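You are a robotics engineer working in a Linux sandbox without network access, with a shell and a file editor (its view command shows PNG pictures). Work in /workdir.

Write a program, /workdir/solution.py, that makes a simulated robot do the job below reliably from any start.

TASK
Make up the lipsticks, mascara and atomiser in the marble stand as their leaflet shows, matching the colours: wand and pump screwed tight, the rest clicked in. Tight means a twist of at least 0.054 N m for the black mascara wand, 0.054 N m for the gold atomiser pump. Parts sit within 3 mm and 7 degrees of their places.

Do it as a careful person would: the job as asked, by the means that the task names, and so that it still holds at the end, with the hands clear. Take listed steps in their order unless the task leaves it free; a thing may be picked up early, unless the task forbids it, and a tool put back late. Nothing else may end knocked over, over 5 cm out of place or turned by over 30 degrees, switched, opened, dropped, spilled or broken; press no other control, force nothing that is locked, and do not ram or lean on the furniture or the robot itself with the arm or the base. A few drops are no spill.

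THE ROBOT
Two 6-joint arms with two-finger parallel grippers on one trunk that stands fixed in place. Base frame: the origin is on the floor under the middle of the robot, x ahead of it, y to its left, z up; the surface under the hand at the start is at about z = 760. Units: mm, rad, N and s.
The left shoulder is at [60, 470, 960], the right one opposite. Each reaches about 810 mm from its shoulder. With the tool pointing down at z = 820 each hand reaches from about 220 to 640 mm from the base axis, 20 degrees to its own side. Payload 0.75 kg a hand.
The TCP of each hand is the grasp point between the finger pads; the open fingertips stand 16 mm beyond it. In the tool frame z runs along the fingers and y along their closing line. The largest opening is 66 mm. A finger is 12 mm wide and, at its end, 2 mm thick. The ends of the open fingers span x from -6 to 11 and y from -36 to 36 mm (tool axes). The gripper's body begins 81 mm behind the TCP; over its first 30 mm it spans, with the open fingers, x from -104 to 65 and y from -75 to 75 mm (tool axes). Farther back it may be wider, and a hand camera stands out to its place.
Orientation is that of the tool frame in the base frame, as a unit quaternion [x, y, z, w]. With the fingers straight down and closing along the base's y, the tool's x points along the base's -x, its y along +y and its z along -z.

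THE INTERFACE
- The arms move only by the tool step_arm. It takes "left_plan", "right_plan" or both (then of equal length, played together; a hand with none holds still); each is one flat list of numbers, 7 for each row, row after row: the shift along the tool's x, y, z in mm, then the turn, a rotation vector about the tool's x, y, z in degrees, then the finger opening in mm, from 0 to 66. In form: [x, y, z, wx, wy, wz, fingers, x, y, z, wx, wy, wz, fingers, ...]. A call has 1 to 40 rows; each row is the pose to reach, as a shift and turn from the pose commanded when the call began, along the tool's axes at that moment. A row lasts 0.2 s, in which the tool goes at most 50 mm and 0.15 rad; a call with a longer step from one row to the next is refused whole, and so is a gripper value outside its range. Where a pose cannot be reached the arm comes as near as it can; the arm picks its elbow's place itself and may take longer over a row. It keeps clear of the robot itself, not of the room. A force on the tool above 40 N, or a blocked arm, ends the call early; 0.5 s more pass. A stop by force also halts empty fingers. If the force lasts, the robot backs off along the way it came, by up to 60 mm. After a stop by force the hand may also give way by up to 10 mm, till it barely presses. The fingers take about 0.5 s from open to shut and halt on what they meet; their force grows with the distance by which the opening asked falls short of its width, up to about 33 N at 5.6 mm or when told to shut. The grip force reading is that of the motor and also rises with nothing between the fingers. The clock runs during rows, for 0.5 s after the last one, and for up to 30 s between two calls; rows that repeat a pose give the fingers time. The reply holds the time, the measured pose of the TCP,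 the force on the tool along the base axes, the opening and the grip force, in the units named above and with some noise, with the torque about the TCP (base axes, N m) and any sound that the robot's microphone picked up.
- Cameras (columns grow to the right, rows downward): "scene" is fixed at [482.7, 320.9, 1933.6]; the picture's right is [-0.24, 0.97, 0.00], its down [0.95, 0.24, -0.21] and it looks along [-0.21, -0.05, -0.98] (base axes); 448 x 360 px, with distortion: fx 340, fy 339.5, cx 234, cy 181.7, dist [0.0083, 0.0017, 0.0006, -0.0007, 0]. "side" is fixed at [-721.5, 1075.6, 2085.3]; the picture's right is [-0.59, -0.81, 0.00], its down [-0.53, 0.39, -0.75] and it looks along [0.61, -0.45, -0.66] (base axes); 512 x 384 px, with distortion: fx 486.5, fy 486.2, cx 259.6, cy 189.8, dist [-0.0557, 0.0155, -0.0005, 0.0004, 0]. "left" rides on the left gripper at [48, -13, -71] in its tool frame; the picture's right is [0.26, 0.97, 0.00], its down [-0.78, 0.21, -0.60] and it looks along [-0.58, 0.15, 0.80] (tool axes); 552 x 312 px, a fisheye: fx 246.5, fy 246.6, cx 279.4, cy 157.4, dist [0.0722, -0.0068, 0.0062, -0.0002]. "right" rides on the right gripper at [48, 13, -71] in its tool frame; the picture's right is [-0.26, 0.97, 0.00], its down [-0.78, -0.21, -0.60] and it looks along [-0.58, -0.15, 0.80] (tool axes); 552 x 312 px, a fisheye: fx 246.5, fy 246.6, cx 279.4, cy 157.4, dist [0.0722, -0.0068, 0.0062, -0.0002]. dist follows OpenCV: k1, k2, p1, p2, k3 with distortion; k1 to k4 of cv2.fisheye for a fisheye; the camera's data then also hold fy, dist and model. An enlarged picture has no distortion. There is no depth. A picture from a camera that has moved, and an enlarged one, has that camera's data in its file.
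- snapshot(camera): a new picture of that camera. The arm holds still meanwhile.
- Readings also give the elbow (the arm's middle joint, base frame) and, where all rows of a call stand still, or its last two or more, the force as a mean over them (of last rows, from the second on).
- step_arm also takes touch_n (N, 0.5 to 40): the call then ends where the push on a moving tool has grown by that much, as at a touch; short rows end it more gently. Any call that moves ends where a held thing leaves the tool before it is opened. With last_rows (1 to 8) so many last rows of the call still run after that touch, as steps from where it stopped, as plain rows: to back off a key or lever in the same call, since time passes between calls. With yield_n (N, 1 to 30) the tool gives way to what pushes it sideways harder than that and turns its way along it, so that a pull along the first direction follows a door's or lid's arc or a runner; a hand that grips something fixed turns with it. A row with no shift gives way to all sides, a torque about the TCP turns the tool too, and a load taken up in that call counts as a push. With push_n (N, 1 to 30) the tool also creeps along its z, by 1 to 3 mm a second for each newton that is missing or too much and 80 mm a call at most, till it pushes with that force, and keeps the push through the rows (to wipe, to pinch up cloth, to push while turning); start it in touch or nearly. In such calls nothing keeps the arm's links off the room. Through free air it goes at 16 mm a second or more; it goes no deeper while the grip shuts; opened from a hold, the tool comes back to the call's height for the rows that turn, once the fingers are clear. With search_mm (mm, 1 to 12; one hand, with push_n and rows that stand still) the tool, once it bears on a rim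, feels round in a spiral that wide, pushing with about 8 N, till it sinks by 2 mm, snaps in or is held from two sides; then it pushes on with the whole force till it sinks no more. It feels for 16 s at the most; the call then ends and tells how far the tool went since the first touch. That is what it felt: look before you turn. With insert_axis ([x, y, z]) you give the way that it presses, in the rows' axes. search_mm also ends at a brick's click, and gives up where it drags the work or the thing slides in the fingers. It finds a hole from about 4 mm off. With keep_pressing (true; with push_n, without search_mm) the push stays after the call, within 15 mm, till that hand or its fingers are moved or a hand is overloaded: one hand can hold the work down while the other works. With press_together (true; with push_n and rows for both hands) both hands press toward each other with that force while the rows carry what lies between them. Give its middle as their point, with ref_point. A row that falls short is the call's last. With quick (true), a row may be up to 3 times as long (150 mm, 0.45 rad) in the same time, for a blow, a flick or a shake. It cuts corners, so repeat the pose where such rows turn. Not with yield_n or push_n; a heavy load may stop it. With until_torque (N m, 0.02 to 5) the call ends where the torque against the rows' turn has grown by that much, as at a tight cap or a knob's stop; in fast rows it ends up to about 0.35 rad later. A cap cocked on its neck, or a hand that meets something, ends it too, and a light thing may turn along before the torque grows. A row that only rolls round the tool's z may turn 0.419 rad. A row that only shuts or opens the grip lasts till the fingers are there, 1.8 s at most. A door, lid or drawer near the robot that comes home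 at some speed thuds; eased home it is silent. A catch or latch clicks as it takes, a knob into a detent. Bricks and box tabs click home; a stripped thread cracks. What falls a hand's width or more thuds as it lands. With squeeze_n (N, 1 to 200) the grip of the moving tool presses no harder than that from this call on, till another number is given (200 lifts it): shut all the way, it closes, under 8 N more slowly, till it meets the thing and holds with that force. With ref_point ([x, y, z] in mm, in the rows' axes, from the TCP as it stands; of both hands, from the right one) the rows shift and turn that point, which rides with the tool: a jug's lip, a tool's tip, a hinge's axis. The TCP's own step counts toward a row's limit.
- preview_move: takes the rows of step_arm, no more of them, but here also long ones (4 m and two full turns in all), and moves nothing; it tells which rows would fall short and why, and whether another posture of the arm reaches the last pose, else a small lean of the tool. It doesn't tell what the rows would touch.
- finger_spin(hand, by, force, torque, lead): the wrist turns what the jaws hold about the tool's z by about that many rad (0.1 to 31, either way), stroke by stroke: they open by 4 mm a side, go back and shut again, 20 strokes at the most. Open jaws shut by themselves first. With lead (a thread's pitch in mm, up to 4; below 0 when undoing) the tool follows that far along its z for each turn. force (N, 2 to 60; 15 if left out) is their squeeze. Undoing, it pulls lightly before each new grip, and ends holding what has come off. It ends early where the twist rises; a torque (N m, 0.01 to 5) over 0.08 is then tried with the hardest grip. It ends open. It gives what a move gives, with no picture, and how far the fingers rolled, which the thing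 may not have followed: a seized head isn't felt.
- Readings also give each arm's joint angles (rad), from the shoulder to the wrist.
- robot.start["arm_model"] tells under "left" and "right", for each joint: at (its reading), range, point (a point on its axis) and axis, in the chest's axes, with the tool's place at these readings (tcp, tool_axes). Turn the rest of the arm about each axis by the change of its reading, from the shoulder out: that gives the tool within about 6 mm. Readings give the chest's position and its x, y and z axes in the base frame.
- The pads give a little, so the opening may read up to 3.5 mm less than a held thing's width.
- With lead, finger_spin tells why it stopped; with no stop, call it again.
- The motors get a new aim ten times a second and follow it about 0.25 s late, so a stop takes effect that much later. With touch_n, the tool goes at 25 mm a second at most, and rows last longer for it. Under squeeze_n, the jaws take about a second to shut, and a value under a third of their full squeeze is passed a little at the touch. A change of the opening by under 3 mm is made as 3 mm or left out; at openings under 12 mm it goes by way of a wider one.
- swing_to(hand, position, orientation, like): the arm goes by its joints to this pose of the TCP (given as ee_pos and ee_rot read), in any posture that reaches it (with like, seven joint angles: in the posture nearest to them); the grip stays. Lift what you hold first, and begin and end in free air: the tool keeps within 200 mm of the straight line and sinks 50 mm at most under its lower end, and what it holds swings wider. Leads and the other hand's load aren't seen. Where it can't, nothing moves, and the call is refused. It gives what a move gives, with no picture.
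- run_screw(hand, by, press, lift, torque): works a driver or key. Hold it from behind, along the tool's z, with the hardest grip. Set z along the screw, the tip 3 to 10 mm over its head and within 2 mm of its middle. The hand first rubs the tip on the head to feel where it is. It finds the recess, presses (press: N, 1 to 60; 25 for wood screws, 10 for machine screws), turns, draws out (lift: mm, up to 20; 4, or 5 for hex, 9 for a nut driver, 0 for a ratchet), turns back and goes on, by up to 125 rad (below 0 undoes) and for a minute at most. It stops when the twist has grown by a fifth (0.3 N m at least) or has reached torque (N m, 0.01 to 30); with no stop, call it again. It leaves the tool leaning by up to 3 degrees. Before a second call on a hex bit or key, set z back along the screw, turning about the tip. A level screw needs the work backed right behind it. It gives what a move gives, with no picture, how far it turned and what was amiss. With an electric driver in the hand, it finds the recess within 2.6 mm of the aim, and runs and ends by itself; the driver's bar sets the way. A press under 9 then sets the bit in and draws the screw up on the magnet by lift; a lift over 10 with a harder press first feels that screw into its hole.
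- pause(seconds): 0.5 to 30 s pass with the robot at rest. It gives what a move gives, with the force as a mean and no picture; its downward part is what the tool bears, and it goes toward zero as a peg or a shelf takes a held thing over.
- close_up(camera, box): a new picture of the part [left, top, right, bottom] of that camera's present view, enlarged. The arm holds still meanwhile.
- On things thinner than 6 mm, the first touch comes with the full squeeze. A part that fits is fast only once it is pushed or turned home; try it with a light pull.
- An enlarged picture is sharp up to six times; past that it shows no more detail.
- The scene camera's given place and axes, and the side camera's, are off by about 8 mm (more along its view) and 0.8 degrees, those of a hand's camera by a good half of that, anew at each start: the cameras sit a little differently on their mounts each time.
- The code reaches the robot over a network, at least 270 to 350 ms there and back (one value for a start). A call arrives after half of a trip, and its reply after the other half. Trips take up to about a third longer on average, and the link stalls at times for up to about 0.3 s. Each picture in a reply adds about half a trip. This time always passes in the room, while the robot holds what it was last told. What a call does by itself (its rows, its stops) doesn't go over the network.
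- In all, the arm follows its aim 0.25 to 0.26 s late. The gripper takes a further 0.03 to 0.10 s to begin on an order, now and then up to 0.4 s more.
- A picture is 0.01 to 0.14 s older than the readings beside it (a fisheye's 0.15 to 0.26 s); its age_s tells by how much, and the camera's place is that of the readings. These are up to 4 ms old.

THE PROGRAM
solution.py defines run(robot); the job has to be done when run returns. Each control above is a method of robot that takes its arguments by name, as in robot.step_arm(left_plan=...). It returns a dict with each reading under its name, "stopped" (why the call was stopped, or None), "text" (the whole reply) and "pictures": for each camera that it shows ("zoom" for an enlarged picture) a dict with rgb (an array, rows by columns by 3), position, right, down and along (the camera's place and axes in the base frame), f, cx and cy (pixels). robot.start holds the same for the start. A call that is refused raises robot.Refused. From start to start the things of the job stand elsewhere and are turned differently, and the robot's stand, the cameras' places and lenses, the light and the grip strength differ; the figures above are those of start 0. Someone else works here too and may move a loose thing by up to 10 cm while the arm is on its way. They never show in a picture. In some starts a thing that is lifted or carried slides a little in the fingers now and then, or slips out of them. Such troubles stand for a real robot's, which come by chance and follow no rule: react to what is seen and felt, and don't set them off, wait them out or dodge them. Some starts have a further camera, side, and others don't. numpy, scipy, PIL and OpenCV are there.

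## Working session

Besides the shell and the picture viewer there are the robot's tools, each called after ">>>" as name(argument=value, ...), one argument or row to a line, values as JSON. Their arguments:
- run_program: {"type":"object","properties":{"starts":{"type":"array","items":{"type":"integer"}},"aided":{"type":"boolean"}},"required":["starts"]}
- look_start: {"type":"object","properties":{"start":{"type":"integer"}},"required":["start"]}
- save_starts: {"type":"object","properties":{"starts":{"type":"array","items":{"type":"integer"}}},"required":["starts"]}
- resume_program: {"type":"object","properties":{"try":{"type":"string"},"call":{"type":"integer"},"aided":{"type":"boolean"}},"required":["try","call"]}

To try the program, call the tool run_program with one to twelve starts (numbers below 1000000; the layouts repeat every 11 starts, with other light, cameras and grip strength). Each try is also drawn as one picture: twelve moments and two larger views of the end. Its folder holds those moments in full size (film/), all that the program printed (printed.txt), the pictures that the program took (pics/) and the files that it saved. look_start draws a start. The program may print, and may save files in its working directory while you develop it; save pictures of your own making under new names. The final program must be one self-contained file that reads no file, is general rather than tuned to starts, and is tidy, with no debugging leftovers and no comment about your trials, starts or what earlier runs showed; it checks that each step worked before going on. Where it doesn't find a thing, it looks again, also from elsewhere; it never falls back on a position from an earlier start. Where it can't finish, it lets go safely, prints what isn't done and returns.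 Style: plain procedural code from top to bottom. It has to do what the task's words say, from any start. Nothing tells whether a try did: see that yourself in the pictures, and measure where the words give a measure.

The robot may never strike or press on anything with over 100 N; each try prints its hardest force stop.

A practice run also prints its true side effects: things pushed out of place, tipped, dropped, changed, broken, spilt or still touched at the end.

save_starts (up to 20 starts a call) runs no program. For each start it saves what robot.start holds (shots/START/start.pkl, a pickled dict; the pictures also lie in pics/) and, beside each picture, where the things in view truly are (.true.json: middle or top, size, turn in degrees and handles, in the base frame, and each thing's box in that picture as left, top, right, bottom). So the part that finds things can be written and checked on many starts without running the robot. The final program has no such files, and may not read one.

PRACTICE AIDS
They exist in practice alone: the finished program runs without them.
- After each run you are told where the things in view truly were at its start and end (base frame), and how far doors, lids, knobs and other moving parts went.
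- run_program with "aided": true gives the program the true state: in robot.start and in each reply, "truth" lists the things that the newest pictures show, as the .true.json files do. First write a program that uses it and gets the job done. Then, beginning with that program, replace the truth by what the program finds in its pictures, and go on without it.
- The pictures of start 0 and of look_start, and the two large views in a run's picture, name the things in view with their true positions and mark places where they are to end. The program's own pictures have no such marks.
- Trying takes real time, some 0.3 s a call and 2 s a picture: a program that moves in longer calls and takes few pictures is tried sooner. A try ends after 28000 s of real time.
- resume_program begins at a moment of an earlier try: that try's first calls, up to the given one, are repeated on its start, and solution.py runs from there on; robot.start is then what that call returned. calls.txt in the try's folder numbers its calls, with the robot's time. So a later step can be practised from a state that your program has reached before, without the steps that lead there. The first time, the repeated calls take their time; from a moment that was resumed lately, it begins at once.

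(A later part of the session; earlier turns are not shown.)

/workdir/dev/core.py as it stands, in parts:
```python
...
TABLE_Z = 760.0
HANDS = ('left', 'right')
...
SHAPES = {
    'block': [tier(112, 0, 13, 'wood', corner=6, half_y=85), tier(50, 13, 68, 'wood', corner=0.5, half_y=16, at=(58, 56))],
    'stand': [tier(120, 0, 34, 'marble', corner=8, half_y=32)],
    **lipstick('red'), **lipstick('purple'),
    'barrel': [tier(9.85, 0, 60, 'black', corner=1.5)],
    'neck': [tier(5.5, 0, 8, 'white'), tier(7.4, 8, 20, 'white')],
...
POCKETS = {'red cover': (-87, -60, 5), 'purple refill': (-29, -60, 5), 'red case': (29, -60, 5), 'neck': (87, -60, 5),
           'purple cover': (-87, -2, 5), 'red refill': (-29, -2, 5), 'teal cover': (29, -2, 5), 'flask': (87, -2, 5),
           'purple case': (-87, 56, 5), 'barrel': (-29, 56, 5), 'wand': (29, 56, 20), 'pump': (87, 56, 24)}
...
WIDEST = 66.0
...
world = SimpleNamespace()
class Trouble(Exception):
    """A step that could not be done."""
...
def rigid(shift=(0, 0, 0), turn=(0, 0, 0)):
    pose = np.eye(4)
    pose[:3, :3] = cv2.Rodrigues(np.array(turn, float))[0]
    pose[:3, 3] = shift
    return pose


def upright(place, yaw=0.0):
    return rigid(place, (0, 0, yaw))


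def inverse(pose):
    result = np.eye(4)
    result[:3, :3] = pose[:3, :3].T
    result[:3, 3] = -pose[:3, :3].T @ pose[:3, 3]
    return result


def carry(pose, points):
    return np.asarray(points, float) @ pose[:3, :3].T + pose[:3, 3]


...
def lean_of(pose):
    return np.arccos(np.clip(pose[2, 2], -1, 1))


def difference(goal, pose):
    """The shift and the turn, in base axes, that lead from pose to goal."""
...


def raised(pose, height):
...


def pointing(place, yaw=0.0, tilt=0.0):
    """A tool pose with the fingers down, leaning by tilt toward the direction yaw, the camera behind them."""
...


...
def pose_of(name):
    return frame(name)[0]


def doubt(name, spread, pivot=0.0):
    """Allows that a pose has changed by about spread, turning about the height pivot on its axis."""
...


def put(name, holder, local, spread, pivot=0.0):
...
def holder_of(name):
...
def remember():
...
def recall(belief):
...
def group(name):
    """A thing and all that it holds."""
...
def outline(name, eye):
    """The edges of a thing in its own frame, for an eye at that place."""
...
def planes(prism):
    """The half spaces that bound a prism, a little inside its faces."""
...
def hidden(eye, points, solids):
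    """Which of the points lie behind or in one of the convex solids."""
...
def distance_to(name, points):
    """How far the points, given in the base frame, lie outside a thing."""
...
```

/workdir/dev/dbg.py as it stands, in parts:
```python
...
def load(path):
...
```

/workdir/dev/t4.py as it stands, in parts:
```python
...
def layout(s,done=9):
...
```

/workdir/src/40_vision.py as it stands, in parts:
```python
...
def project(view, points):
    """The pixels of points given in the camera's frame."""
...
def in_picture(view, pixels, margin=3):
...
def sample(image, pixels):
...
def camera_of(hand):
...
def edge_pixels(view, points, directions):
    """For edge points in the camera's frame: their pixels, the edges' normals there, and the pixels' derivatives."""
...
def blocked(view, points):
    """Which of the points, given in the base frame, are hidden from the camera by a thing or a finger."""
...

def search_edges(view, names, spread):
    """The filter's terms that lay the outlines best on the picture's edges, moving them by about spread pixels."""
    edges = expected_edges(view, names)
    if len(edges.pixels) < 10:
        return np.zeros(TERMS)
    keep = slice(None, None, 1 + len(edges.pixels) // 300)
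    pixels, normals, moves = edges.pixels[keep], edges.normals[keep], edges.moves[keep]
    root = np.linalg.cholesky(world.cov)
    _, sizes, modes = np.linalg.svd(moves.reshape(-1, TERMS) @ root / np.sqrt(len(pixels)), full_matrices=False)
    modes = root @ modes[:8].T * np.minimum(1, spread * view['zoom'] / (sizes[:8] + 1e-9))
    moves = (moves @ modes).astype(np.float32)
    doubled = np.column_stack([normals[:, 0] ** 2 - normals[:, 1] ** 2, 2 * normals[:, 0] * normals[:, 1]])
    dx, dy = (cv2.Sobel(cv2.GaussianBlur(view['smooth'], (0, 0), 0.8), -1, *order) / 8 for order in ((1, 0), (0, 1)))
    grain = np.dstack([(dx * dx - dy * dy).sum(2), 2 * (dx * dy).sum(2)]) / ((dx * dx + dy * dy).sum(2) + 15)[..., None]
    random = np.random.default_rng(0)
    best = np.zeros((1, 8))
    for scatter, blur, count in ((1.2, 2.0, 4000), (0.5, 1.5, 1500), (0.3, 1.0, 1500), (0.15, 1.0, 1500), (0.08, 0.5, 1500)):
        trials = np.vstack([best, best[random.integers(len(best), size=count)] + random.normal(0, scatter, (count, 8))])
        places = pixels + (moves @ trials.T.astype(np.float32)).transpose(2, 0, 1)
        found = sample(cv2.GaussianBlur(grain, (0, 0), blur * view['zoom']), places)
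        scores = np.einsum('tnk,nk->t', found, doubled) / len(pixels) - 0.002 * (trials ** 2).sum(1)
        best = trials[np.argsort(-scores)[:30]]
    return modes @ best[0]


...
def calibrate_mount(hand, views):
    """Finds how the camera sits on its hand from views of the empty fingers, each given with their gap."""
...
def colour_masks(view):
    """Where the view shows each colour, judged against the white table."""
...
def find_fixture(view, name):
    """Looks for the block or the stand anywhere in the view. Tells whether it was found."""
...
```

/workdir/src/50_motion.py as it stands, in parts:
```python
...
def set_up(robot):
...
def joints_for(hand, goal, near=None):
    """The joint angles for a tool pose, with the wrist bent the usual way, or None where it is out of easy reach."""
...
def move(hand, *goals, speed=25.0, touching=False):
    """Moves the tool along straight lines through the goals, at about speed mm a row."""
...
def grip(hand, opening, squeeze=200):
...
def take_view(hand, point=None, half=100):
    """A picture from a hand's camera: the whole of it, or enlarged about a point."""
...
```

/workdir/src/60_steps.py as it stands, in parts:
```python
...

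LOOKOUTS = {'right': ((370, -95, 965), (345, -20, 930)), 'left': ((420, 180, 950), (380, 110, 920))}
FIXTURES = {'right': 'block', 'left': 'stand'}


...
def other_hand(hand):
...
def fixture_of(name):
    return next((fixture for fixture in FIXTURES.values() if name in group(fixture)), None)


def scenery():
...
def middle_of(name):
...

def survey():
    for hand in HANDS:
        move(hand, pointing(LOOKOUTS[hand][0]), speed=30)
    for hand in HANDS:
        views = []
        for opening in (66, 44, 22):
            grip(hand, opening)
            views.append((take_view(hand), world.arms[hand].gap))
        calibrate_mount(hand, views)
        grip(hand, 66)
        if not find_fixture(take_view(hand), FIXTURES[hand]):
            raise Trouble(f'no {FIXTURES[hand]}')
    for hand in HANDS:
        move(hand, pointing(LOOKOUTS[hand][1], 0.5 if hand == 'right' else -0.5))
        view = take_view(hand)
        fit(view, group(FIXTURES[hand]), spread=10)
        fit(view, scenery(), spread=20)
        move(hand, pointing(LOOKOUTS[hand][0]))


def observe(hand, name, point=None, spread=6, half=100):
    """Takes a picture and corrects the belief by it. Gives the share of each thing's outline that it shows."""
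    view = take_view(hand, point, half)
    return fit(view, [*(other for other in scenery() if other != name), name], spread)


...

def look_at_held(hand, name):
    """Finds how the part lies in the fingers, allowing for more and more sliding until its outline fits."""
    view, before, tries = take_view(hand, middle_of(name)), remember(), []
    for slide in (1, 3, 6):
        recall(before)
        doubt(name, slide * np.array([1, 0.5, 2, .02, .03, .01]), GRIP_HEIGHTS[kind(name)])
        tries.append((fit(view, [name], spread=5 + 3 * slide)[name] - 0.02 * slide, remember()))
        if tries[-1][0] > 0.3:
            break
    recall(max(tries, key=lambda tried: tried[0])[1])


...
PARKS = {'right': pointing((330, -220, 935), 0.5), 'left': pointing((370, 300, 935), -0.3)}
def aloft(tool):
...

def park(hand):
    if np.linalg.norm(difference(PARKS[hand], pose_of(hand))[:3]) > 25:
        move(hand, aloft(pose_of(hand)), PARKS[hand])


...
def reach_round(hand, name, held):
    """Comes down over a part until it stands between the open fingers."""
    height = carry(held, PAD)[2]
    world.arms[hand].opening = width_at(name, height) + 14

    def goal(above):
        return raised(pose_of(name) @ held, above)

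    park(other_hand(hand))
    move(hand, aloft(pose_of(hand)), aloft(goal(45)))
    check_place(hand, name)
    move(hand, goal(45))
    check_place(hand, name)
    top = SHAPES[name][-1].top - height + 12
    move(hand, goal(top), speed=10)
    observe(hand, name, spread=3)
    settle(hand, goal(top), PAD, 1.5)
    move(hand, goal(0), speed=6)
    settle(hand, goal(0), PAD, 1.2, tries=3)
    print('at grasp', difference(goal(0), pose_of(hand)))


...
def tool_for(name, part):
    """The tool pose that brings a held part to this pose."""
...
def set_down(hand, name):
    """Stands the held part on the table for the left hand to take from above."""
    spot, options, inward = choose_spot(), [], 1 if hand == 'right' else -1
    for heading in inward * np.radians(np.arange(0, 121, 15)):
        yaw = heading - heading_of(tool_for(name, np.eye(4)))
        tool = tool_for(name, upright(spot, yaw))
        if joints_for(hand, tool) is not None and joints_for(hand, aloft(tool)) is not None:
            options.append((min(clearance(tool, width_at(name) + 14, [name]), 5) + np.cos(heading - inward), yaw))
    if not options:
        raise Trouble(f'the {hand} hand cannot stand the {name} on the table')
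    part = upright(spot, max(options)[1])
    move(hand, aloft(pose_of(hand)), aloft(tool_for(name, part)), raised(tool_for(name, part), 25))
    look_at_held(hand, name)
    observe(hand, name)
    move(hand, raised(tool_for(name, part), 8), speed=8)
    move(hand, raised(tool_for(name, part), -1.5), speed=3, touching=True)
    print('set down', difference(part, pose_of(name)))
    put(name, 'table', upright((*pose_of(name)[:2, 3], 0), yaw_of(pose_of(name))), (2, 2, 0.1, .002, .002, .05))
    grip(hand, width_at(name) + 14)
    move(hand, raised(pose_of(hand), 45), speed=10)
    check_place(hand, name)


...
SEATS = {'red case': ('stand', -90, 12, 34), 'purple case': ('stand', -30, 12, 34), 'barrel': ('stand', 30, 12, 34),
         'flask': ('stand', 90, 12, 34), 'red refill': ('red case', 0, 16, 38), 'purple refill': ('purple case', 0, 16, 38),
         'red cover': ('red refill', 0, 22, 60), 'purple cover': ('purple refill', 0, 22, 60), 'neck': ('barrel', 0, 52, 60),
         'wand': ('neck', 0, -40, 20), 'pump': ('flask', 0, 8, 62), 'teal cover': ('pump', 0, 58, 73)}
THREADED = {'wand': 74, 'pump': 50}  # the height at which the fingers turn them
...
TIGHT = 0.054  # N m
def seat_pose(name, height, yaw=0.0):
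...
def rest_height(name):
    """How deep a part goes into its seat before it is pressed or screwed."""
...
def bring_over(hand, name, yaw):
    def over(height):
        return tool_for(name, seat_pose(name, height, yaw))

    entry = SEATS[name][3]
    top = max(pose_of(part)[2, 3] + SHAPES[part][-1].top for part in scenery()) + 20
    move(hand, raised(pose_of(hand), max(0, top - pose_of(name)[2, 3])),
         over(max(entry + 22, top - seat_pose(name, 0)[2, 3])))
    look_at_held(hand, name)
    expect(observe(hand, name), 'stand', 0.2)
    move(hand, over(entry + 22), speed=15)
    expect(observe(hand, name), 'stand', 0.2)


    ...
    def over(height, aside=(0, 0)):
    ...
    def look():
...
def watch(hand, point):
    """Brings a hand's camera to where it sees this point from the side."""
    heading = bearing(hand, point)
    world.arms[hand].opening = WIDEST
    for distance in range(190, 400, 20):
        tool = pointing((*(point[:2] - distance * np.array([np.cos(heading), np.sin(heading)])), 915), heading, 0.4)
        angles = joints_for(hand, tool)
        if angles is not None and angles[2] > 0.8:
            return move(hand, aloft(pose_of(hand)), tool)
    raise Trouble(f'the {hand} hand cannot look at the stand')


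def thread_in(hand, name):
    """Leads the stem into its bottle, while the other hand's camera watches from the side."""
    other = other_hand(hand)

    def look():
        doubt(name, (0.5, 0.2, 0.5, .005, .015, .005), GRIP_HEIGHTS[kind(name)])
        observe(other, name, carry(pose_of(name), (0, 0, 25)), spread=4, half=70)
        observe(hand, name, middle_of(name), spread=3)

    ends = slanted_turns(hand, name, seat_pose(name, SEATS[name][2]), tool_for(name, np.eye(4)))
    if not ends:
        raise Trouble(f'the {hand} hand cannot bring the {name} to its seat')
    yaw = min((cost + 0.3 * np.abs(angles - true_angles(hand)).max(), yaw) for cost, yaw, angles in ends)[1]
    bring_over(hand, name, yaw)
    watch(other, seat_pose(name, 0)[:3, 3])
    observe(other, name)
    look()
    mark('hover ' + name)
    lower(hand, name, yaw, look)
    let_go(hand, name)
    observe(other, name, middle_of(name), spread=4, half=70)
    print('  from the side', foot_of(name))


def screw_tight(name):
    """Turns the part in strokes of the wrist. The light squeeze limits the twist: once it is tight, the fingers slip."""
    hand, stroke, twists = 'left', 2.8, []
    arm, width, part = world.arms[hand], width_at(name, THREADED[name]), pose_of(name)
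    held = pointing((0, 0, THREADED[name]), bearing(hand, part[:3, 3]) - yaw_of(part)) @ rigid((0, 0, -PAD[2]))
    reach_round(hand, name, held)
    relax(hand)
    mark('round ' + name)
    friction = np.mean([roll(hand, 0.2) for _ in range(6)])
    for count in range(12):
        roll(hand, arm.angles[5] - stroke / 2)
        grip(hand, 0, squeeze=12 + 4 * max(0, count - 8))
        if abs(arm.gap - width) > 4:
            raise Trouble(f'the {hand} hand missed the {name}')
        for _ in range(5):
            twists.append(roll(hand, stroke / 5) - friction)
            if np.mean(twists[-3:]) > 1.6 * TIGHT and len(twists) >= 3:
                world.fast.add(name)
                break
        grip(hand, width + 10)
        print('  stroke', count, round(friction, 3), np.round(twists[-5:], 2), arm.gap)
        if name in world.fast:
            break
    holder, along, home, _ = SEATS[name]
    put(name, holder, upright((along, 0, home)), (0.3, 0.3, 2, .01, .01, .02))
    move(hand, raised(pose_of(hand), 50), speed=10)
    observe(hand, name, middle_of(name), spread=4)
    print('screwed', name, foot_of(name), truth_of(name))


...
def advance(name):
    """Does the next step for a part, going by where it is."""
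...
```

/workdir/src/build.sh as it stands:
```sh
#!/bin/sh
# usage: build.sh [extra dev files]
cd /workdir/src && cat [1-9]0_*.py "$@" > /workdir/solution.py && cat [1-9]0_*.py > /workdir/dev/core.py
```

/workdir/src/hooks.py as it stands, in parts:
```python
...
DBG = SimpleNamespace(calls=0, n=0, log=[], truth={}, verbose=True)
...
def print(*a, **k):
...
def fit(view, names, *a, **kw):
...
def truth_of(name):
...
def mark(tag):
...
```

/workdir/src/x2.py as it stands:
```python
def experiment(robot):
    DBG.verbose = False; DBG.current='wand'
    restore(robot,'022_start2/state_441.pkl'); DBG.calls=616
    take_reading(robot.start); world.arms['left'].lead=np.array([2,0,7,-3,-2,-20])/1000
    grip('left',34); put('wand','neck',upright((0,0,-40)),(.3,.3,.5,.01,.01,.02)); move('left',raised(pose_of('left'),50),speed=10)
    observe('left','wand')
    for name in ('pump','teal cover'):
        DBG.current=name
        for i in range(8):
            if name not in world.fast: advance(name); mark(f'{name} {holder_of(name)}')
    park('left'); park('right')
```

>>> resume_program(
  try="027_start2",
  call=616,
  aided=true,
)

```text
start 2: the program ran to its end; ended at 1348 s after 165 calls; force stops 0; side effects: none; picture: runs/028_start2/film.png
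truly, at the start (base frame, mm): marble stand middle [462.0, 220.0, 777.0], turned -71.0 degrees; red lipstick case middle [368.0, -98.0, 784.0], turned -101.0 degrees; purple lipstick case middle [504.0, -7.0, 784.0], turned -101.0 degrees; black mascara barrel middle [493.0, -64.0, 795.0], turned -101.0 degrees; teal atomiser flask middle [413.0, -166.0, 796.0], turned -101.0 degrees; red lipstick refill middle [436.0, -53.0, 795.0], turned -101.0 degrees; purple lipstick refill middle [379.0, -41.0, 795.0], turned -101.0 degrees; red lipstick cover middle [390.0, 16.0, 786.0], turned -101.0 degrees; purple lipstick cover middle [447.0, 4.0, 786.0], turned -101.0 degrees; white mascara neck middle [357.0, -155.0, 775.0], turned -101.0 degrees; black mascara wand middle [482.0, -121.0, 825.0], turned -101.0 degrees; gold atomiser pump middle [470.0, -178.0, 820.0], turned -101.0 degrees; teal atomiser cover middle [425.0, -110.0, 776.0], turned -101.0 degrees; refill block middle [432.0, -81.0, 794.0], turned -101.0 degrees; eye pencil middle [719.0, 82.0, 835.0], turned -89.0 degrees
truly, at the end (base frame, mm): marble stand middle [461.0, 222.0, 777.0], turned -71.0 degrees; red lipstick case middle [433.0, 307.0, 791.0], turned 19.0 degrees; purple lipstick case middle [452.0, 249.0, 791.0], turned -71.0 degrees; black mascara barrel middle [471.0, 193.0, 802.0], turned 16.0 degrees; teal atomiser flask middle [491.0, 136.0, 803.0], turned 18.0 degrees; red lipstick cover middle [433.0, 307.0, 832.0], turned -5.0 degrees; purple lipstick cover middle [452.0, 249.0, 832.0], turned -49.0 degrees; black mascara wand middle [471.0, 193.0, 829.0], turned -53.0 degrees; gold atomiser pump middle [491.0, 136.0, 817.0], turned -119.0 degrees; teal atomiser cover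 middle [491.0, 136.0, 850.0], turned -11.0 degrees; refill block middle [428.0, -86.0, 794.0], turned -100.0 degrees; make-up set leaflet middle [465.0, 659.0, 893.0], turned -100.0 degrees; lipstick cap middle [738.0, 206.0, 806.0], turned 174.0 degrees; lipstick cap middle [737.0, 181.0, 816.0], turned 172.0 degrees; slim lipstick cap middle [736.0, 157.0, 828.0], turned 170.0 degrees; lipstick cap middle [762.0, 203.0, 808.0], turned 169.0 degrees
```

```bash
cat /workdir/runs/028_start2/dbg.txt | cut -c1-150
```

```text
  fit 1 #619 left z1.0 wand(14) all 0.76 own 0.74 B 1.00 S 0.84 moved [ 0.73 -0.26 -0.01] [-0.05  0.01 -0.03]
transfer pump right 55.0
  fit 2 #623 right z1.0 wand(14) all 0.69 own 0.00 B 0.74 S 0.00 moved [8.39 0.95 4.49] [ 0.31 -0.43 -0.55]
  fit 3 #625 right z1.0 wand(14) all 0.70 own 0.00 B 0.73 S 0.00 moved [0.35 0.43 1.1 ] [ 0.1   0.02 -0.05]
  fit 4 #627 right z1.0 pump(14) all 0.69 own 0.54 B 0.75 S 0.00 moved [-0.18  1.13  0.51] [ 0.08  0.08 -0.24]
at grasp [ 0.83  0.52 -0.25  0.   -0.01  0.  ]
  fit 5 #632 right z1.6 pump(1) all 0.00 own 0.00 B -1.00 S -1.00 moved [ 0. -0. -0.] [ 0. -0. -0.]
  fit 6 #632 right z1.6 pump(1) all 0.00 own 0.00 B -1.00 S -1.00 moved [ 0. -0. -0.] [ 0. -0. -0.]
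  fit 7 #632 right z1.6 pump(1) all 0.00 own 0.00 B -1.00 S -1.00 moved [ 0. -0. -0.] [ 0. -0. -0.]
in hand [-52.62  -1.02  47.22] 12.2
== MARK pump right call 632
  fit 8 #634 right z1.6 pump(1) all 0.00 own 0.00 B -1.00 S -1.00 moved [ 0.  0. -0.] [ 0. -0. -0.]
  fit 9 #634 right z1.6 pump(1) all 0.00 own 0.00 B -1.00 S -1.00 moved [ 0.  0. -0.] [ 0. -0. -0.]
  fit 10 #634 right z1.6 pump(1) all 0.00 own 0.00 B -1.00 S -1.00 moved [ 0.  0. -0.] [ 0. -0. -0.]
  fit 11 #635 right z1.0 pump(14) all 0.76 own 0.33 B 0.00 S 0.85 moved [-0.25  0.6  -0.51] [-0.34 -0.29 -0.  ]
  fit 12 #637 right z1.0 pump(14) all 0.72 own 0.42 B 0.00 S 0.70 moved [ 0.02  0.04 -0.04] [-0.05 -0.08 -0.  ]
  fit 13 #639 left z1.0 pump(14) all 0.74 own 0.68 B 0.95 S 0.89 moved [0.2  1.58 1.22] [ 1.14 -0.53  0.14]
  fit 14 #640 left z1.9 pump(14) all 0.53 own 0.69 B 0.50 S 0.61 moved [-1.03 -0.31  0.14] [-0.26  0.21  0.06]
  fit 15 #641 right z1.6 pump(14) all 0.58 own 0.25 B 0.00 S 0.46 moved [-0.01  0.11 -0.07] [-0.05 -0.02 -0.  ]
== MARK hover pump call 641
  fit 16 #643 left z1.9 pump(14) all 0.73 own 0.74 B 0.92 S 0.91 moved [ 0.72 -0.14  0.46] [-0.12 -0.23 -0.03]
  fit 17 #644 right z1.6 pump(14) all 0.62 own 0.50 B 0.00 S 0.28 moved [ 0.22 -0.04 -0.5 ] [-0.03 -0.01  0.01]
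  aimed pump [ 0.15 -0.74 65.55] 0.1
  lowered [ 1.81 -2.35 56.95]
  lowered [ 2.26 -2.63 48.77]
  lowered [ 0.22 -2.   36.92]
  lowered [ 1.63 -3.4  26.52]
  lowered [ 0.66 -2.   15.88]
  fit 18 #654 right z1.3 pump(14) all 0.66 own 0.66 B 0.00 S 0.78 moved [ 0.12 -0.21  0.42] [ 0.19 -0.01 -0.  ]
  fit 19 #654 right z1.3 pump(14) all 0.67 own 0.68 B 0.00 S 0.77 moved [ 0.14 -0.22 -0.94] [ 0.12  0.1  -0.01]
seated pump [-0.07 -0.03 15.89] [np.float64(0.66), np.float64(0.68)] [([490.0, 137.0, 823.0], 0)]
  fit 20 #655 left z1.9 pump(14) all 0.76 own 0.73 B 1.00 S 0.90 moved [-0.29  0.28 -1.69] [ 0.2  -0.39 -0.02]
  from the side [-0.04  0.06 14.29]
== MARK pump flask call 655
  fit 21 #659 left z1.0 wand(14) all 0.71 own 0.67 B 1.00 S 0.76 moved [ 1.01 -0.25 -0.35] [-0.   -0.14 -0.08]
  fit 22 #661 left z1.0 wand(14) all 0.71 own 0.67 B 1.00 S 0.67 moved [ 0.17 -0.11  0.  ] [-0.   -0.04  0.02]
  fit 23 #663 left z1.0 pump(14) all 0.71 own 0.70 B 1.00 S 0.72 moved [ 0.03  0.12 -0.08] [ 0.01 -0.    0.03]
at grasp [ 0.3  -0.63  0.65 -0.   -0.   -0.  ]
== MARK round pump call 668
  stroke 0 0.073 [ 0.04  0.09  0.02  0.05 -0.03] 31.0
  stroke 1 0.073 [-0.    0.01  0.02 -0.    0.07] 31.3
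  stroke 2 0.073 [ 0.01 -0.02  0.01  0.01 -0.07] 31.3
  stroke 3 0.073 [-0.    0.03 -0.    0.03  0.02] 30.4
  stroke 4 0.073 [ 0.01 -0.03  0.03 -0.01  0.01] 31.3
  stroke 5 0.073 [0.04 0.02 0.03 0.04 0.02] 31.3
  stroke 6 0.073 [ 0.01 -0.    0.07  0.1   0.15] 30.4
  fit 24 #732 left z1.5 pump(14) all 0.62 own 0.71 B 1.00 S 0.67 moved [ 0.66 -0.69  0.87] [-0.4   0.34 -0.08]
screwed pump [0.13 0.05 8.99] [([491.0, 136.0, 817.0], 0)]
== MARK pump flask call 732
  fit 25 #735 right z1.0 wand(14) all 0.97 own 0.00 B 0.98 S 0.95 moved [-0.58  1.31  1.74] [ 0.2  -0.06  0.1 ]
  fit 26 #737 right z1.0 wand(14) all 0.98 own 0.00 B 1.00 S 0.00 moved [0.72 0.17 0.8 ] [ 0.06 -0.07 -0.02]
  fit 27 #739 right z1.0 teal cover(14) all 0.95 own 0.88 B 1.00 S 0.00 moved [0.07 0.11 0.07] [ 0.02  0.03 -0.09]
at grasp [-0.54 -0.34 -0.21 -0.    0.01 -0.  ]
  fit 28 #744 right z1.5 teal cover(1) all 0.65 own 0.65 B -1.00 S -1.00 moved [-0.22  0.34  0.07] [ 0.24 -2.41  0.09]
in hand [ 6.78 -0.13 25.24] 19.7
== MARK teal cover right call 744
  fit 29 #746 right z1.5 teal cover(1) all 0.68 own 0.68 B -1.00 S -1.00 moved [ 0.03  0.07 -0.13] [-0.4  -0.34  0.04]
  fit 30 #747 right z1.0 teal cover(14) all 0.78 own 0.72 B 1.00 S 0.85 moved [-0.01 -0.01 -0.03] [-0.12  0.02 -0.  ]
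set down [ 0.81 -0.6   0.87 -0.   -0.    0.  ]
  fit 31 #752 right z1.0 wand(13) all 0.71 own 0.72 B 1.00 S 0.88 moved [-0.95 -0.39 -1.19] [-0.17  0.01  0.16]
  fit 32 #752 right z1.0 teal cover(1) all 0.69 own 0.69 B -1.00 S -1.00 moved [ 0.32 -0.35 -0.07] [ 0.02 -0.    0.01]
== MARK teal cover table call 752
  fit 33 #755 left z1.0 wand(13) all 0.88 own 0.78 B 0.96 S 0.97 moved [-0.82  0.21  1.01] [ 0.13  0.08 -0.02]
  fit 34 #755 left z1.0 teal cover(1) all 0.74 own 0.74 B -1.00 S -1.00 moved [ 0.34  0.02 -0.  ] [ 0.01 -0.    0.07]
  fit 35 #757 left z1.0 wand(13) all 0.90 own 0.62 B 1.00 S 0.94 moved [-0.13  0.69  0.83] [ 0.11  0.05 -0.  ]
  fit 36 #757 left z1.0 teal cover(1) all 0.84 own 0.84 B -1.00 S -1.00 moved [-0.14 -0.11 -0.04] [ 0.01 -0.   -0.01]
  fit 37 #759 left z1.0 teal cover(14) all 0.84 own 0.79 B 1.00 S 1.00 moved [-0.18  0.21  0.07] [ 0.07  0.01 -0.13]
at grasp [ 0.97  0.43 -0.16  0.   -0.   -0.  ]
  fit 38 #764 left z1.6 teal cover(1) all 0.84 own 0.84 B -1.00 S -1.00 moved [ 0.11 -0.18 -0.98] [ 0.58 -0.67 -0.01]
in hand [ 1.23  0.38 26.56] 19.7
== MARK teal cover left call 764
  fit 39 #766 left z1.6 teal cover(1) all 0.78 own 0.78 B -1.00 S -1.00 moved [-0.15 -0.02  0.32] [ 0.31  0.09 -0.04]
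  fit 40 #767 left z1.0 teal cover(14) all 0.68 own 0.72 B 0.75 S 0.80 moved [ 0.02 -0.03 -0.02] [-0.   -0.   -0.01]
  fit 41 #769 left z1.0 teal cover(14) all 0.71 own 0.78 B 0.75 S 0.83 moved [ 0.02 -0.03 -0.02] [-0.   -0.02 -0.01]
== MARK hover teal cover call 769
  fit 42 #771 left z1.6 teal cover(14) all 0.69 own 0.78 B 0.00 S 0.76 moved [-0.06  0.05  0.07] [ 0.04  0.07 -0.04]
  aimed teal cover [-0.48 -0.06 75.19] 0.5
  lowered [-1.2   1.41 65.39]
  lowered [ 0.47 -0.29 59.27]
   #775 step_arm TEXT ['heard: snap']
  pushed 12 [ 0.26  0.55 58.16] ['snap']
  fit 43 #780 left z1.3 teal cover(14) all 0.77 own 0.79 B 0.08 S 0.81 moved [ 0.06 -0.33 -0.01] [ 0.14 -0.   -0.11]
seated teal cover [-0.07 -0.14 58.04] [np.float64(0.79)] [([491.0, 136.0, 850.0], 0)]
== MARK teal cover pump call 780
```

```bash
cd /workdir; ls runs | tail -3; ls src; ls runs/028_start2/film | tail -5; cat runs/028_start2/printed.txt | head
```

```text
026_start2
027_start2
028_start2
10_head.py
20_geometry.py
30_shapes.py
40_vision.py
50_motion.py
60_steps.py
build.sh
hooks.py
x1.py
x2.py
07_1201s.png
08_1269s.png
09_1336s.png
10_1336s.png
11_1348s.png
```

View /workdir/runs/028_start2/film.png

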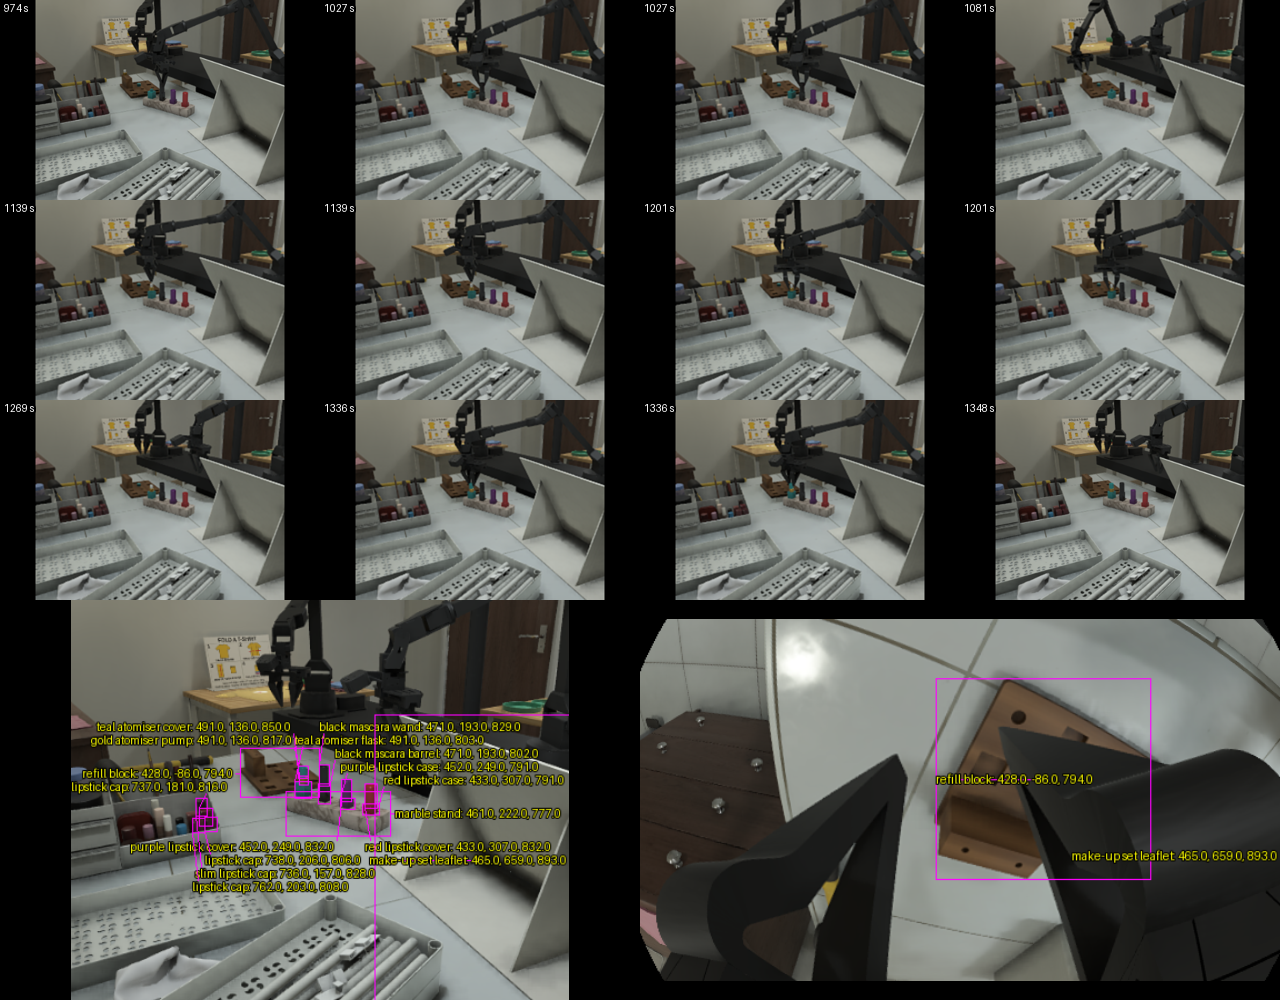

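```bash
cd /workdir/src; python3 - <<'EOF'
s=open('40_vision.py').read()
s=s.replace('''def search_edges(view, names, spread):''','''def grain_of(view):
    """At each pixel, the doubled direction of the edge there, as long as the edge is clear, up to 1."""
    dx, dy = (cv2.Sobel(cv2.GaussianBlur(view['smooth'], (0, 0), 0.8), -1, *order) / 8 for order in ((1, 0), (0, 1)))
    return np.dstack([(dx * dx - dy * dy).sum(2), 2 * (dx * dy).sum(2)]) / ((dx * dx + dy * dy).sum(2) + 15)[..., None]


def agreement(grain, pixels, normals):
    """For each set of pixels, how well the picture's edges there have these normals."""
    doubled = np.column_stack([normals[:, 0] ** 2 - normals[:, 1] ** 2, 2 * normals[:, 0] * normals[:, 1]])
    return np.einsum('tnk,nk->t', sample(grain, pixels), doubled) / len(normals)


def search_edges(view, names, spread):''')
s=s.replace('''    doubled = np.column_stack([normals[:, 0] ** 2 - normals[:, 1] ** 2, 2 * normals[:, 0] * normals[:, 1]])
    dx, dy = (cv2.Sobel(cv2.GaussianBlur(view['smooth'], (0, 0), 0.8), -1, *order) / 8 for order in ((1, 0), (0, 1)))
    grain = np.dstack([(dx * dx - dy * dy).sum(2), 2 * (dx * dy).sum(2)]) / ((dx * dx + dy * dy).sum(2) + 15)[..., None]
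    random = np.random.default_rng(0)
    best = np.zeros((1, 8))
''','''    grain, random, best = grain_of(view), np.random.default_rng(0), np.zeros((1, 8))
''')
s=s.replace('''        found = sample(cv2.GaussianBlur(grain, (0, 0), blur * view['zoom']), places)
        scores = np.einsum('tnk,nk->t', found, doubled) / len(pixels) - 0.002 * (trials ** 2).sum(1)
''','''        scores = agreement(cv2.GaussianBlur(grain, (0, 0), blur * view['zoom']), places, normals) - 0.002 * (trials ** 2).sum(1)
''')
s=s.rstrip('\n')+'''


def search_table(view, name, stances, count):
    """The poses on the bare table, in one of these stances, at which a part's outline and colours fit the view best."""
    camera, across = camera_of(view['hand']), np.arange(-19, 20, 2.0)
    to_camera, eye = inverse(camera), camera[:3, 3]
    shifts = np.stack(np.meshgrid(across, across, [0]), -1).reshape(-1, 3)
    grain, masks = cv2.GaussianBlur(grain_of(view), (0, 0), 0.8), colour_masks(view)
    colours = {prism.colour: cv2.GaussianBlur(masks[prism.colour].astype(np.float32), (0, 0), 1) for prism in SHAPES[name]}
    found = []
    for centre in np.stack(np.meshgrid(np.arange(180, 700, 40), np.arange(-440, 560, 40), TABLE_Z), -1).reshape(-1, 3):
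        middles = centre + shifts + carry(stances[0], (0, 0, SHAPES[name][-1].top / 2))
        if np.linalg.norm(centre[:2] - eye[:2]) > 280:
            continue
        free = in_picture(view, project(view, carry(to_camera, middles)), 8) & ~blocked(view, middles)
        for stance in stances if free.any() else []:
            pose = rigid(centre) @ stance
            tint = np.mean([sample(colours[prism.colour], project(view, carry(to_camera, carry(
                pose, np.linspace((0, 0, prism.bottom + 2), (0, 0, prism.top - 2), 5)) + shifts[free, None]))).mean(1)
                for prism in SHAPES[name]], axis=0)
            if tint.max() < 0.25:
                continue
            local_eye = carry(inverse(pose), eye)
            edges = outline(name, local_eye)
            edges = edges[~hidden(local_eye, edges[:, :3], [planes(prism) for prism in SHAPES[name]])]
            points = carry(pose, edges[:, :3])
            normals = edge_pixels(view, carry(to_camera, points), edges[:, 3:] @ (to_camera @ pose)[:3, :3].T)[1]
            scores = agreement(grain, project(view, carry(to_camera, points + shifts[free, None])), normals) + 0.3 * tint
            found.append((scores.max(), rigid(shifts[free][scores.argmax()]) @ pose))
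    found.sort(key=lambda candidate: -candidate[0])
    return found[:count]


'''
open('40_vision.py','w').write(s)
EOF
./build.sh hooks.py x2.py; cd ../dev; cat > t8.py <<'EOF'
from dbg import *
import re
for run in sys.argv[1:]:
  for l in open(f'../runs/{run}/dbg.txt'):
    m=re.match(r'  fit (\d+) #\d+ (\w+) z1.0 (.*)\(1\) all',l)
    if not m or m.group(3)=='stand': continue
    view,names,a,kw,truth=load(f'{run}/fits/{int(m.group(1)):03d}.pkl'); name=names[0]
    if m.group(2)=='right' and name!='neck': continue
    p=pose_of(name)[:3,3]; put(name,'table',upright((0,0,-2000)),np.ones(6))
    st=[upright((0,0,0),y) for y in np.radians([0] if SHAPES[name][0].round else range(0,90,15))]
    t=time.time(); f=search_table(view,name,st,200)
    good=[s for s,q in f if np.linalg.norm(q[:3,3]-p)<8]; bad=[(round(s,2),q[:2,3]) for s,q in f if np.linalg.norm(q[:3,3]-p)>=15]
    print(run,m.group(1),m.group(2),name,'good',np.round(good[:1],2),'bad',*[f'{s} {q}' for s,q in bad[:2]],f'{time.time()-t:.1f}s')
EOF
python3 t8.py 015_start0 015_start1 015_start2 019_start6
```

```text
015_start0 15 left red case good [0.85] bad 0.47 [331. -21.] 0.4 [329. -17.] 0.8s
015_start0 32 left purple case good [0.81] bad 0.52 [443. -35.] 0.48 [395.   1.] 0.8s
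015_start0 49 left barrel good [0.87] bad 0.43 [361.  41.] 0.37 [361.  41.] 0.7s
015_start0 66 left flask good [0.81] bad 0.31 [363.  39.] 0.24 [361.  37.] 0.8s
015_start0 83 left red refill good [0.8] bad 0.18 [323. -19.] 0.7s
015_start0 100 left purple refill good [0.79] bad 0.6s
015_start0 117 left red cover good [0.93] bad 0.22 [367.  31.] 0.6s
015_start0 134 left purple cover good [0.87] bad 0.21 [361.  31.] 0.6s
015_start0 149 right neck good [0.42] bad 0.6 [377. 145.] 0.52 [221. 189.] 0.7s
015_start0 151 left neck good [0.68] bad 0.55 [363.  29.] 0.54 [317. -75.] 0.8s
015_start1 15 left red case good [0.8] bad 0.36 [327. -13.] 0.36 [327.  -7.] 0.8s
015_start1 32 left purple case good [0.74] bad 0.49 [447. -53.] 0.45 [391.  -9.] 0.9s
015_start1 49 left barrel good [0.74] bad 0.45 [361.  41.] 0.39 [361.  39.] 0.8s
015_start1 66 left flask good [0.77] bad 0.26 [361.  35.] 0.22 [361.  33.] 0.8s
015_start1 83 left red refill good [0.78] bad 0.26 [323. -25.] 0.24 [331.  -9.] 0.7s
015_start1 100 left purple refill good [0.77] bad 0.49 [391.  -3.] 0.43 [435. 269.] 0.7s
015_start1 117 left red cover good [0.9] bad 0.26 [399.  49.] 0.7s
015_start1 134 left purple cover good [0.86] bad 0.26 [517. 257.] 0.26 [399.  51.] 0.7s
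015_start1 149 right neck good [0.47] bad 0.64 [347.  75.] 0.58 [459.  25.] 0.7s
015_start1 151 left neck good [0.62] bad 0.56 [397.  53.] 0.56 [465.  31.] 0.7s
015_start2 15 left red case good [0.82] bad 0.47 [383.  17.] 0.44 [383.  19.] 0.9s
015_start2 32 left purple case good [0.66] bad 0.41 [327.   7.] 0.31 [451. -85.] 0.8s
015_start2 49 left barrel good [0.85] bad 0.29 [317.  -3.] 0.27 [379.  17.] 0.8s
015_start2 66 left flask good [0.72] bad 0.8s
015_start2 83 left red refill good [0.73] bad 0.38 [383.  19.] 0.33 [377.  21.] 0.6s
015_start2 100 left purple refill good [0.78] bad 0.3 [469.  17.] 0.28 [439.   1.] 0.7s
015_start2 117 left red cover good [0.87] bad 0.2 [439.   3.] 0.17 [473.  19.] 0.6s
015_start2 134 left purple cover good [0.81] bad 0.6s
015_start2 149 right neck good [0.67] bad 0.56 [421.  81.] 0.54 [395.  63.] 0.7s
015_start2 151 left neck good [0.66] bad 0.51 [341.   1.] 0.5 [ 301. -169.] 0.7s
019_start6 14 left red case good [0.84] bad 0.41 [361.   7.] 0.37 [359.   7.] 0.8s
019_start6 27 left purple case good [] bad 0.67 [299. 115.] 0.64 [297. 109.] 0.8s
```

```bash
cd /workdir/src; python3 - <<'EOF'
s=open('40_vision.py').read()
s=s.replace("""        free = in_picture(view, project(view, carry(to_camera, middles)), 8) & ~blocked(view, middles)
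""","""        free = in_picture(view, project(view, carry(to_camera, middles)), 8) & ~blocked(view, middles)
        free &= np.minimum(distance_to('block', middles * [1, 1, 0] + [0, 0, TABLE_Z + 5]),
                           distance_to('stand', middles * [1, 1, 0] + [0, 0, TABLE_Z + 5])) > 6
""")
s=s.replace("""    found.sort(key=lambda candidate: -candidate[0])
    return found[:count]
""","""    best = []
    for _, pose in sorted(found, key=lambda candidate: -candidate[0]):
        if all(np.linalg.norm(difference(pose, other) * [1, 1, 1, 8, 8, 8]) > 12 for other in best):
            best.append(pose)
    return best[:count]
""")
open('40_vision.py','w').write(s)

s=open('60_steps.py').read()
a=s.index('def survey():'); b=s.index('def observe(')
s=s[:a]+s[b:]
s=s.replace("""LOOKOUTS = {'right': ((370, -95, 965), (345, -20, 930)), 'left': ((420, 180, 950), (380, 110, 920))}
FIXTURES = {'right': 'block', 'left': 'stand'}
""","""FIXTURES = ('block', 'stand')
""").replace("FIXTURES.values()","FIXTURES")
s=s.replace('''def look_at_held(hand, name):
    """Finds how the part lies in the fingers, allowing for more and more sliding until its outline fits."""
    view, before, tries = take_view(hand, middle_of(name)), remember(), []
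''','''def look_at_held(viewer, name):
    """Finds how the part lies in the fingers, allowing for more and more sliding until its outline fits."""
    view, before, tries = take_view(viewer, middle_of(name)), remember(), []
''')
s=s.replace('''def park(hand):
    if np.linalg.norm(difference(PARKS[hand], pose_of(hand))[:3]) > 25:
        move(hand, aloft(pose_of(hand)), PARKS[hand])
''','''def skyline():
    return max([TABLE_Z] + [pose_of(name)[2, 3] + SHAPES[name][-1].top for name in scenery()])


def travel(hand, *goals):
    """Goes straight up until the hand and its load clear all that stands about, then through the goals."""
    rise = max([0] + [skyline() + 10 - pose_of(name)[2, 3] for name in group(hand)[1:]])
    move(hand, aloft(raised(pose_of(hand), rise)), *(raised(goal, 0) for goal in goals))


def park(hand):
    if np.linalg.norm(difference(PARKS[hand], pose_of(hand))[:2]) > 25:
        travel(hand, raised(PARKS[hand], 50 * any(name in THREADED for name in group(hand))))
''').replace("*(raised(goal, 0) for goal in goals))","*goals)")
s=s.replace("    move(hand, aloft(pose_of(hand)), aloft(goal(45)))\n","    travel(hand, aloft(goal(45)))\n")
s=s.replace("    move(hand, aloft(pose_of(hand)), aloft(tool_for(name, part)), raised(tool_for(name, part), 25))\n","    park(other_hand(hand))\n    move(hand, aloft(pose_of(hand)), aloft(tool_for(name, part)), raised(tool_for(name, part), 25))\n")
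s=s.replace("""    entry = SEATS[name][3]
    top = max(pose_of(part)[2, 3] + SHAPES[part][-1].top for part in scenery()) + 20
    move(hand, raised(pose_of(hand), max(0, top - pose_of(name)[2, 3])),
         over(max(entry + 22, top - seat_pose(name, 0)[2, 3])))
""","""    entry = SEATS[name][3]
    park(other_hand(hand))
    travel(hand, over(max(entry + 22, skyline() + 12 - seat_pose(name, 0)[2, 3])))
""")
s=s.replace("            return move(hand, aloft(pose_of(hand)), tool)\n","            return travel(hand, tool)\n")
s=s.replace("""    observe(other, name)
    look()
    mark('hover ' + name)""","""    observe(other, 'stand')
    look_at_held(other, name)
    mark('hover ' + name)""")
s=s.replace("""            if np.mean(twists[-3:]) > 1.6 * TIGHT and len(twists) >= 3:""","""            if sum(twists[-5:]) / 5 > 1.6 * TIGHT:""").replace("squeeze=12 + 4","squeeze=14 + 4")
s=s.rstrip('\n')+'\n\n\n'
open('60_steps.py','w').write(s)
EOF
cat > 70_job.py <<'EOF'
# ---------------------------------------------------------------- finding what is not where it was

LOOKOUTS = [('right', pointing((370, -95, 965))), ('left', pointing((420, 180, 950))),
            ('right', pointing((345, -20, 930), 0.5)), ('left', pointing((380, 110, 920), -0.5)),
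            ('right', pointing((470, -220, 930), -0.3)), ('left', pointing((500, 300, 930), 0.3)),
            ('right', pointing((290, 40, 920), 1.5)), ('left', pointing((300, -10, 920), -1.5)),
            ('right', pointing((470, -100, 910), 1.3)), ('left', pointing((490, 150, 910), -1.2))]
NOWHERE = upright((0, 0, -2000))


def views_about(place):
    """Pictures from one lookout after the other, the nearest to this place first, taken by empty hands."""
    for hand, tool in sorted(LOOKOUTS, key=lambda lookout: np.linalg.norm(lookout[1][:2, 3] - place[:2])):
        if len(group(hand)) == 1 and joints_for(hand, tool) is not None:
            park(other_hand(hand))
            world.arms[hand].opening = WIDEST
            travel(hand, tool)
            yield take_view(hand)


def locate_fixture(name, near):
    for view in views_about(near):
        before = remember()
        doubt(name, (3, 3, 0, 0, 0, .02))
        if fit(view, group(name), spread=10)[name] > 0.6:
            return
        recall(before)
        if find_fixture(view, name):
            return
    raise Trouble(f'the {name} is nowhere to be seen')


def stances(name):
    """The ways in which a part may rest on the table, each with its middle over the origin."""
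    prisms = SHAPES[name]
    standing = [upright((0, 0, 0), yaw) for yaw in np.radians([0] if prisms[0].round else range(0, 90, 15))]
    lying = rigid((-prisms[-1].top / 2, 0, max(prism.half[0] for prism in prisms)), (0, np.pi / 2, 0))
    return standing * (name not in THREADED), [upright((0, 0, 0), yaw) @ lying for yaw in np.radians(range(0, 360, 12))]


def locate_part(name):
    """Looks for a part in its pocket, on its seat and anywhere on the table, and checks each likely place closely."""
    near = pose_of(name)[:3, 3]
    holder, along = SEATS[name][:2]
    put(name, 'table', NOWHERE, np.ones(6))
    for view in views_about(near):
        fit(view, scenery(), spread=8)
        before, tries = remember(), []
        places = [('block', upright(POCKETS[name])), (holder, upright((along, 0, rest_height(name))))]
        for ways in filter(None, stances(name)):
            places += [('table', raised(pose, -TABLE_Z)) for pose in search_table(view, name, ways, 3)]
        for support, local in places:
            spread = (0.3, 0.3, 2, .01, .01, .02) if support != 'table' else (
                (3, 3, 0.1, .002, .002, .15) if lean_of(local) < 0.5 else (0.3, 3, 3, .15, .02, .02))
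            put(name, support, local, spread, SHAPES[name][-1].top / 2)
            if fit(view, [name])[name] > 0.15:
                tries.append((fit(take_view(view['hand'], middle_of(name), 60), [name], spread=5)[name], remember()))
                print('  candidate', support, middle_of(name), round(lean_of(local), 1), round(tries[-1][0], 2))
            recall(before)
        if tries and max(share for share, _ in tries) > 0.4:
            return recall(max(tries, key=lambda tried: tried[0])[1])
    raise Trouble(f'the {name} is nowhere to be seen')


def regroup(name):
    """After a mishap: draws the hands up, and finds out anew where things are."""
    for hand, arm in world.arms.items():
        if holder_of(name) == hand and arm.gap < 5:
            put(name, 'table', raised(pose_of(name), -TABLE_Z), np.ones(6))
        if holder_of(name) != hand:
            grip(hand, arm.gap + 16)
        travel(hand)
    for fixture in FIXTURES:
        locate_fixture(fixture, pose_of(fixture)[:3, 3] - (60, 0, 0))
    if holder_of(name) not in HANDS and name not in world.fast:
        locate_part(name)
        print('found', name, holder_of(name), middle_of(name), round(lean_of(pose_of(name)), 2), truth_of(name))


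# ---------------------------------------------------------------- the job

def survey():
    """Finds how the cameras sit, where the block and the stand are, and with these how far the joints' readings err."""
    for hand, tool in LOOKOUTS[:2]:
        move(hand, tool, speed=30)
    for (hand, tool), fixture in zip(LOOKOUTS, FIXTURES):
        views = []
        for opening in (22, 44, 66):
            grip(hand, opening)
            views.append((take_view(hand), world.arms[hand].gap))
        calibrate_mount(hand, views)
    for (hand, tool), fixture in zip(LOOKOUTS, FIXTURES):
        if not find_fixture(take_view(hand), fixture):
            locate_fixture(fixture, tool[:3, 3])
    for (hand, tool), fixture in zip(LOOKOUTS[2:], FIXTURES):
        park(other_hand(hand))
        travel(hand, tool)
        view = take_view(hand)
        fit(view, group(fixture), spread=10)
        fit(view, scenery(), spread=20)


def make_up(name):
    """Takes a part from wherever it is to its seat, going on from what is seen after each mishap."""
    unsure = False
    for _ in range(16):
        try:
            if unsure:
                regroup(name)
            unsure = False
            if name in world.fast:
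                return
            advance(name)
        except (Trouble, world.robot.Refused) as trouble:
            print(f'{name}: {trouble}')
            unsure = True


EOF
cat > x1.py <<'EOF'
def experiment(robot):
    DBG.verbose = False
    set_up(robot); survey(); mark('surveyed')
    for name in SEATS:
        DBG.current = name
        make_up(name); mark(f'done {name} {name in world.fast}')
        if name not in world.fast: break
    for hand in HANDS: park(hand)
    builtins.print('not done:', [name for name in SEATS if name not in world.fast])
EOF
./build.sh hooks.py x1.py; cd ../dev; cat > t9.py <<'EOF'
from t4 import *
for s in (0,3,7):
    layout(s,0)
    print([None if (a:=joints_for(h,t)) is None else round(a[2],2) for h,t in LOOKOUTS])
EOF
python3 t9.py
```

```text
[np.float64(1.22), np.float64(1.4), np.float64(0.99), np.float64(1.35), np.float64(1.34), np.float64(1.39), np.float64(0.76), np.float64(0.98), np.float64(0.87), np.float64(1.01)]
[np.float64(1.22), np.float64(1.4), np.float64(0.99), np.float64(1.35), np.float64(1.34), np.float64(1.39), np.float64(0.76), np.float64(0.98), np.float64(0.87), np.float64(1.01)]
[np.float64(1.22), np.float64(1.4), np.float64(0.99), np.float64(1.35), np.float64(1.34), np.float64(1.39), np.float64(0.76), np.float64(0.98), np.float64(0.87), np.float64(1.01)]
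```

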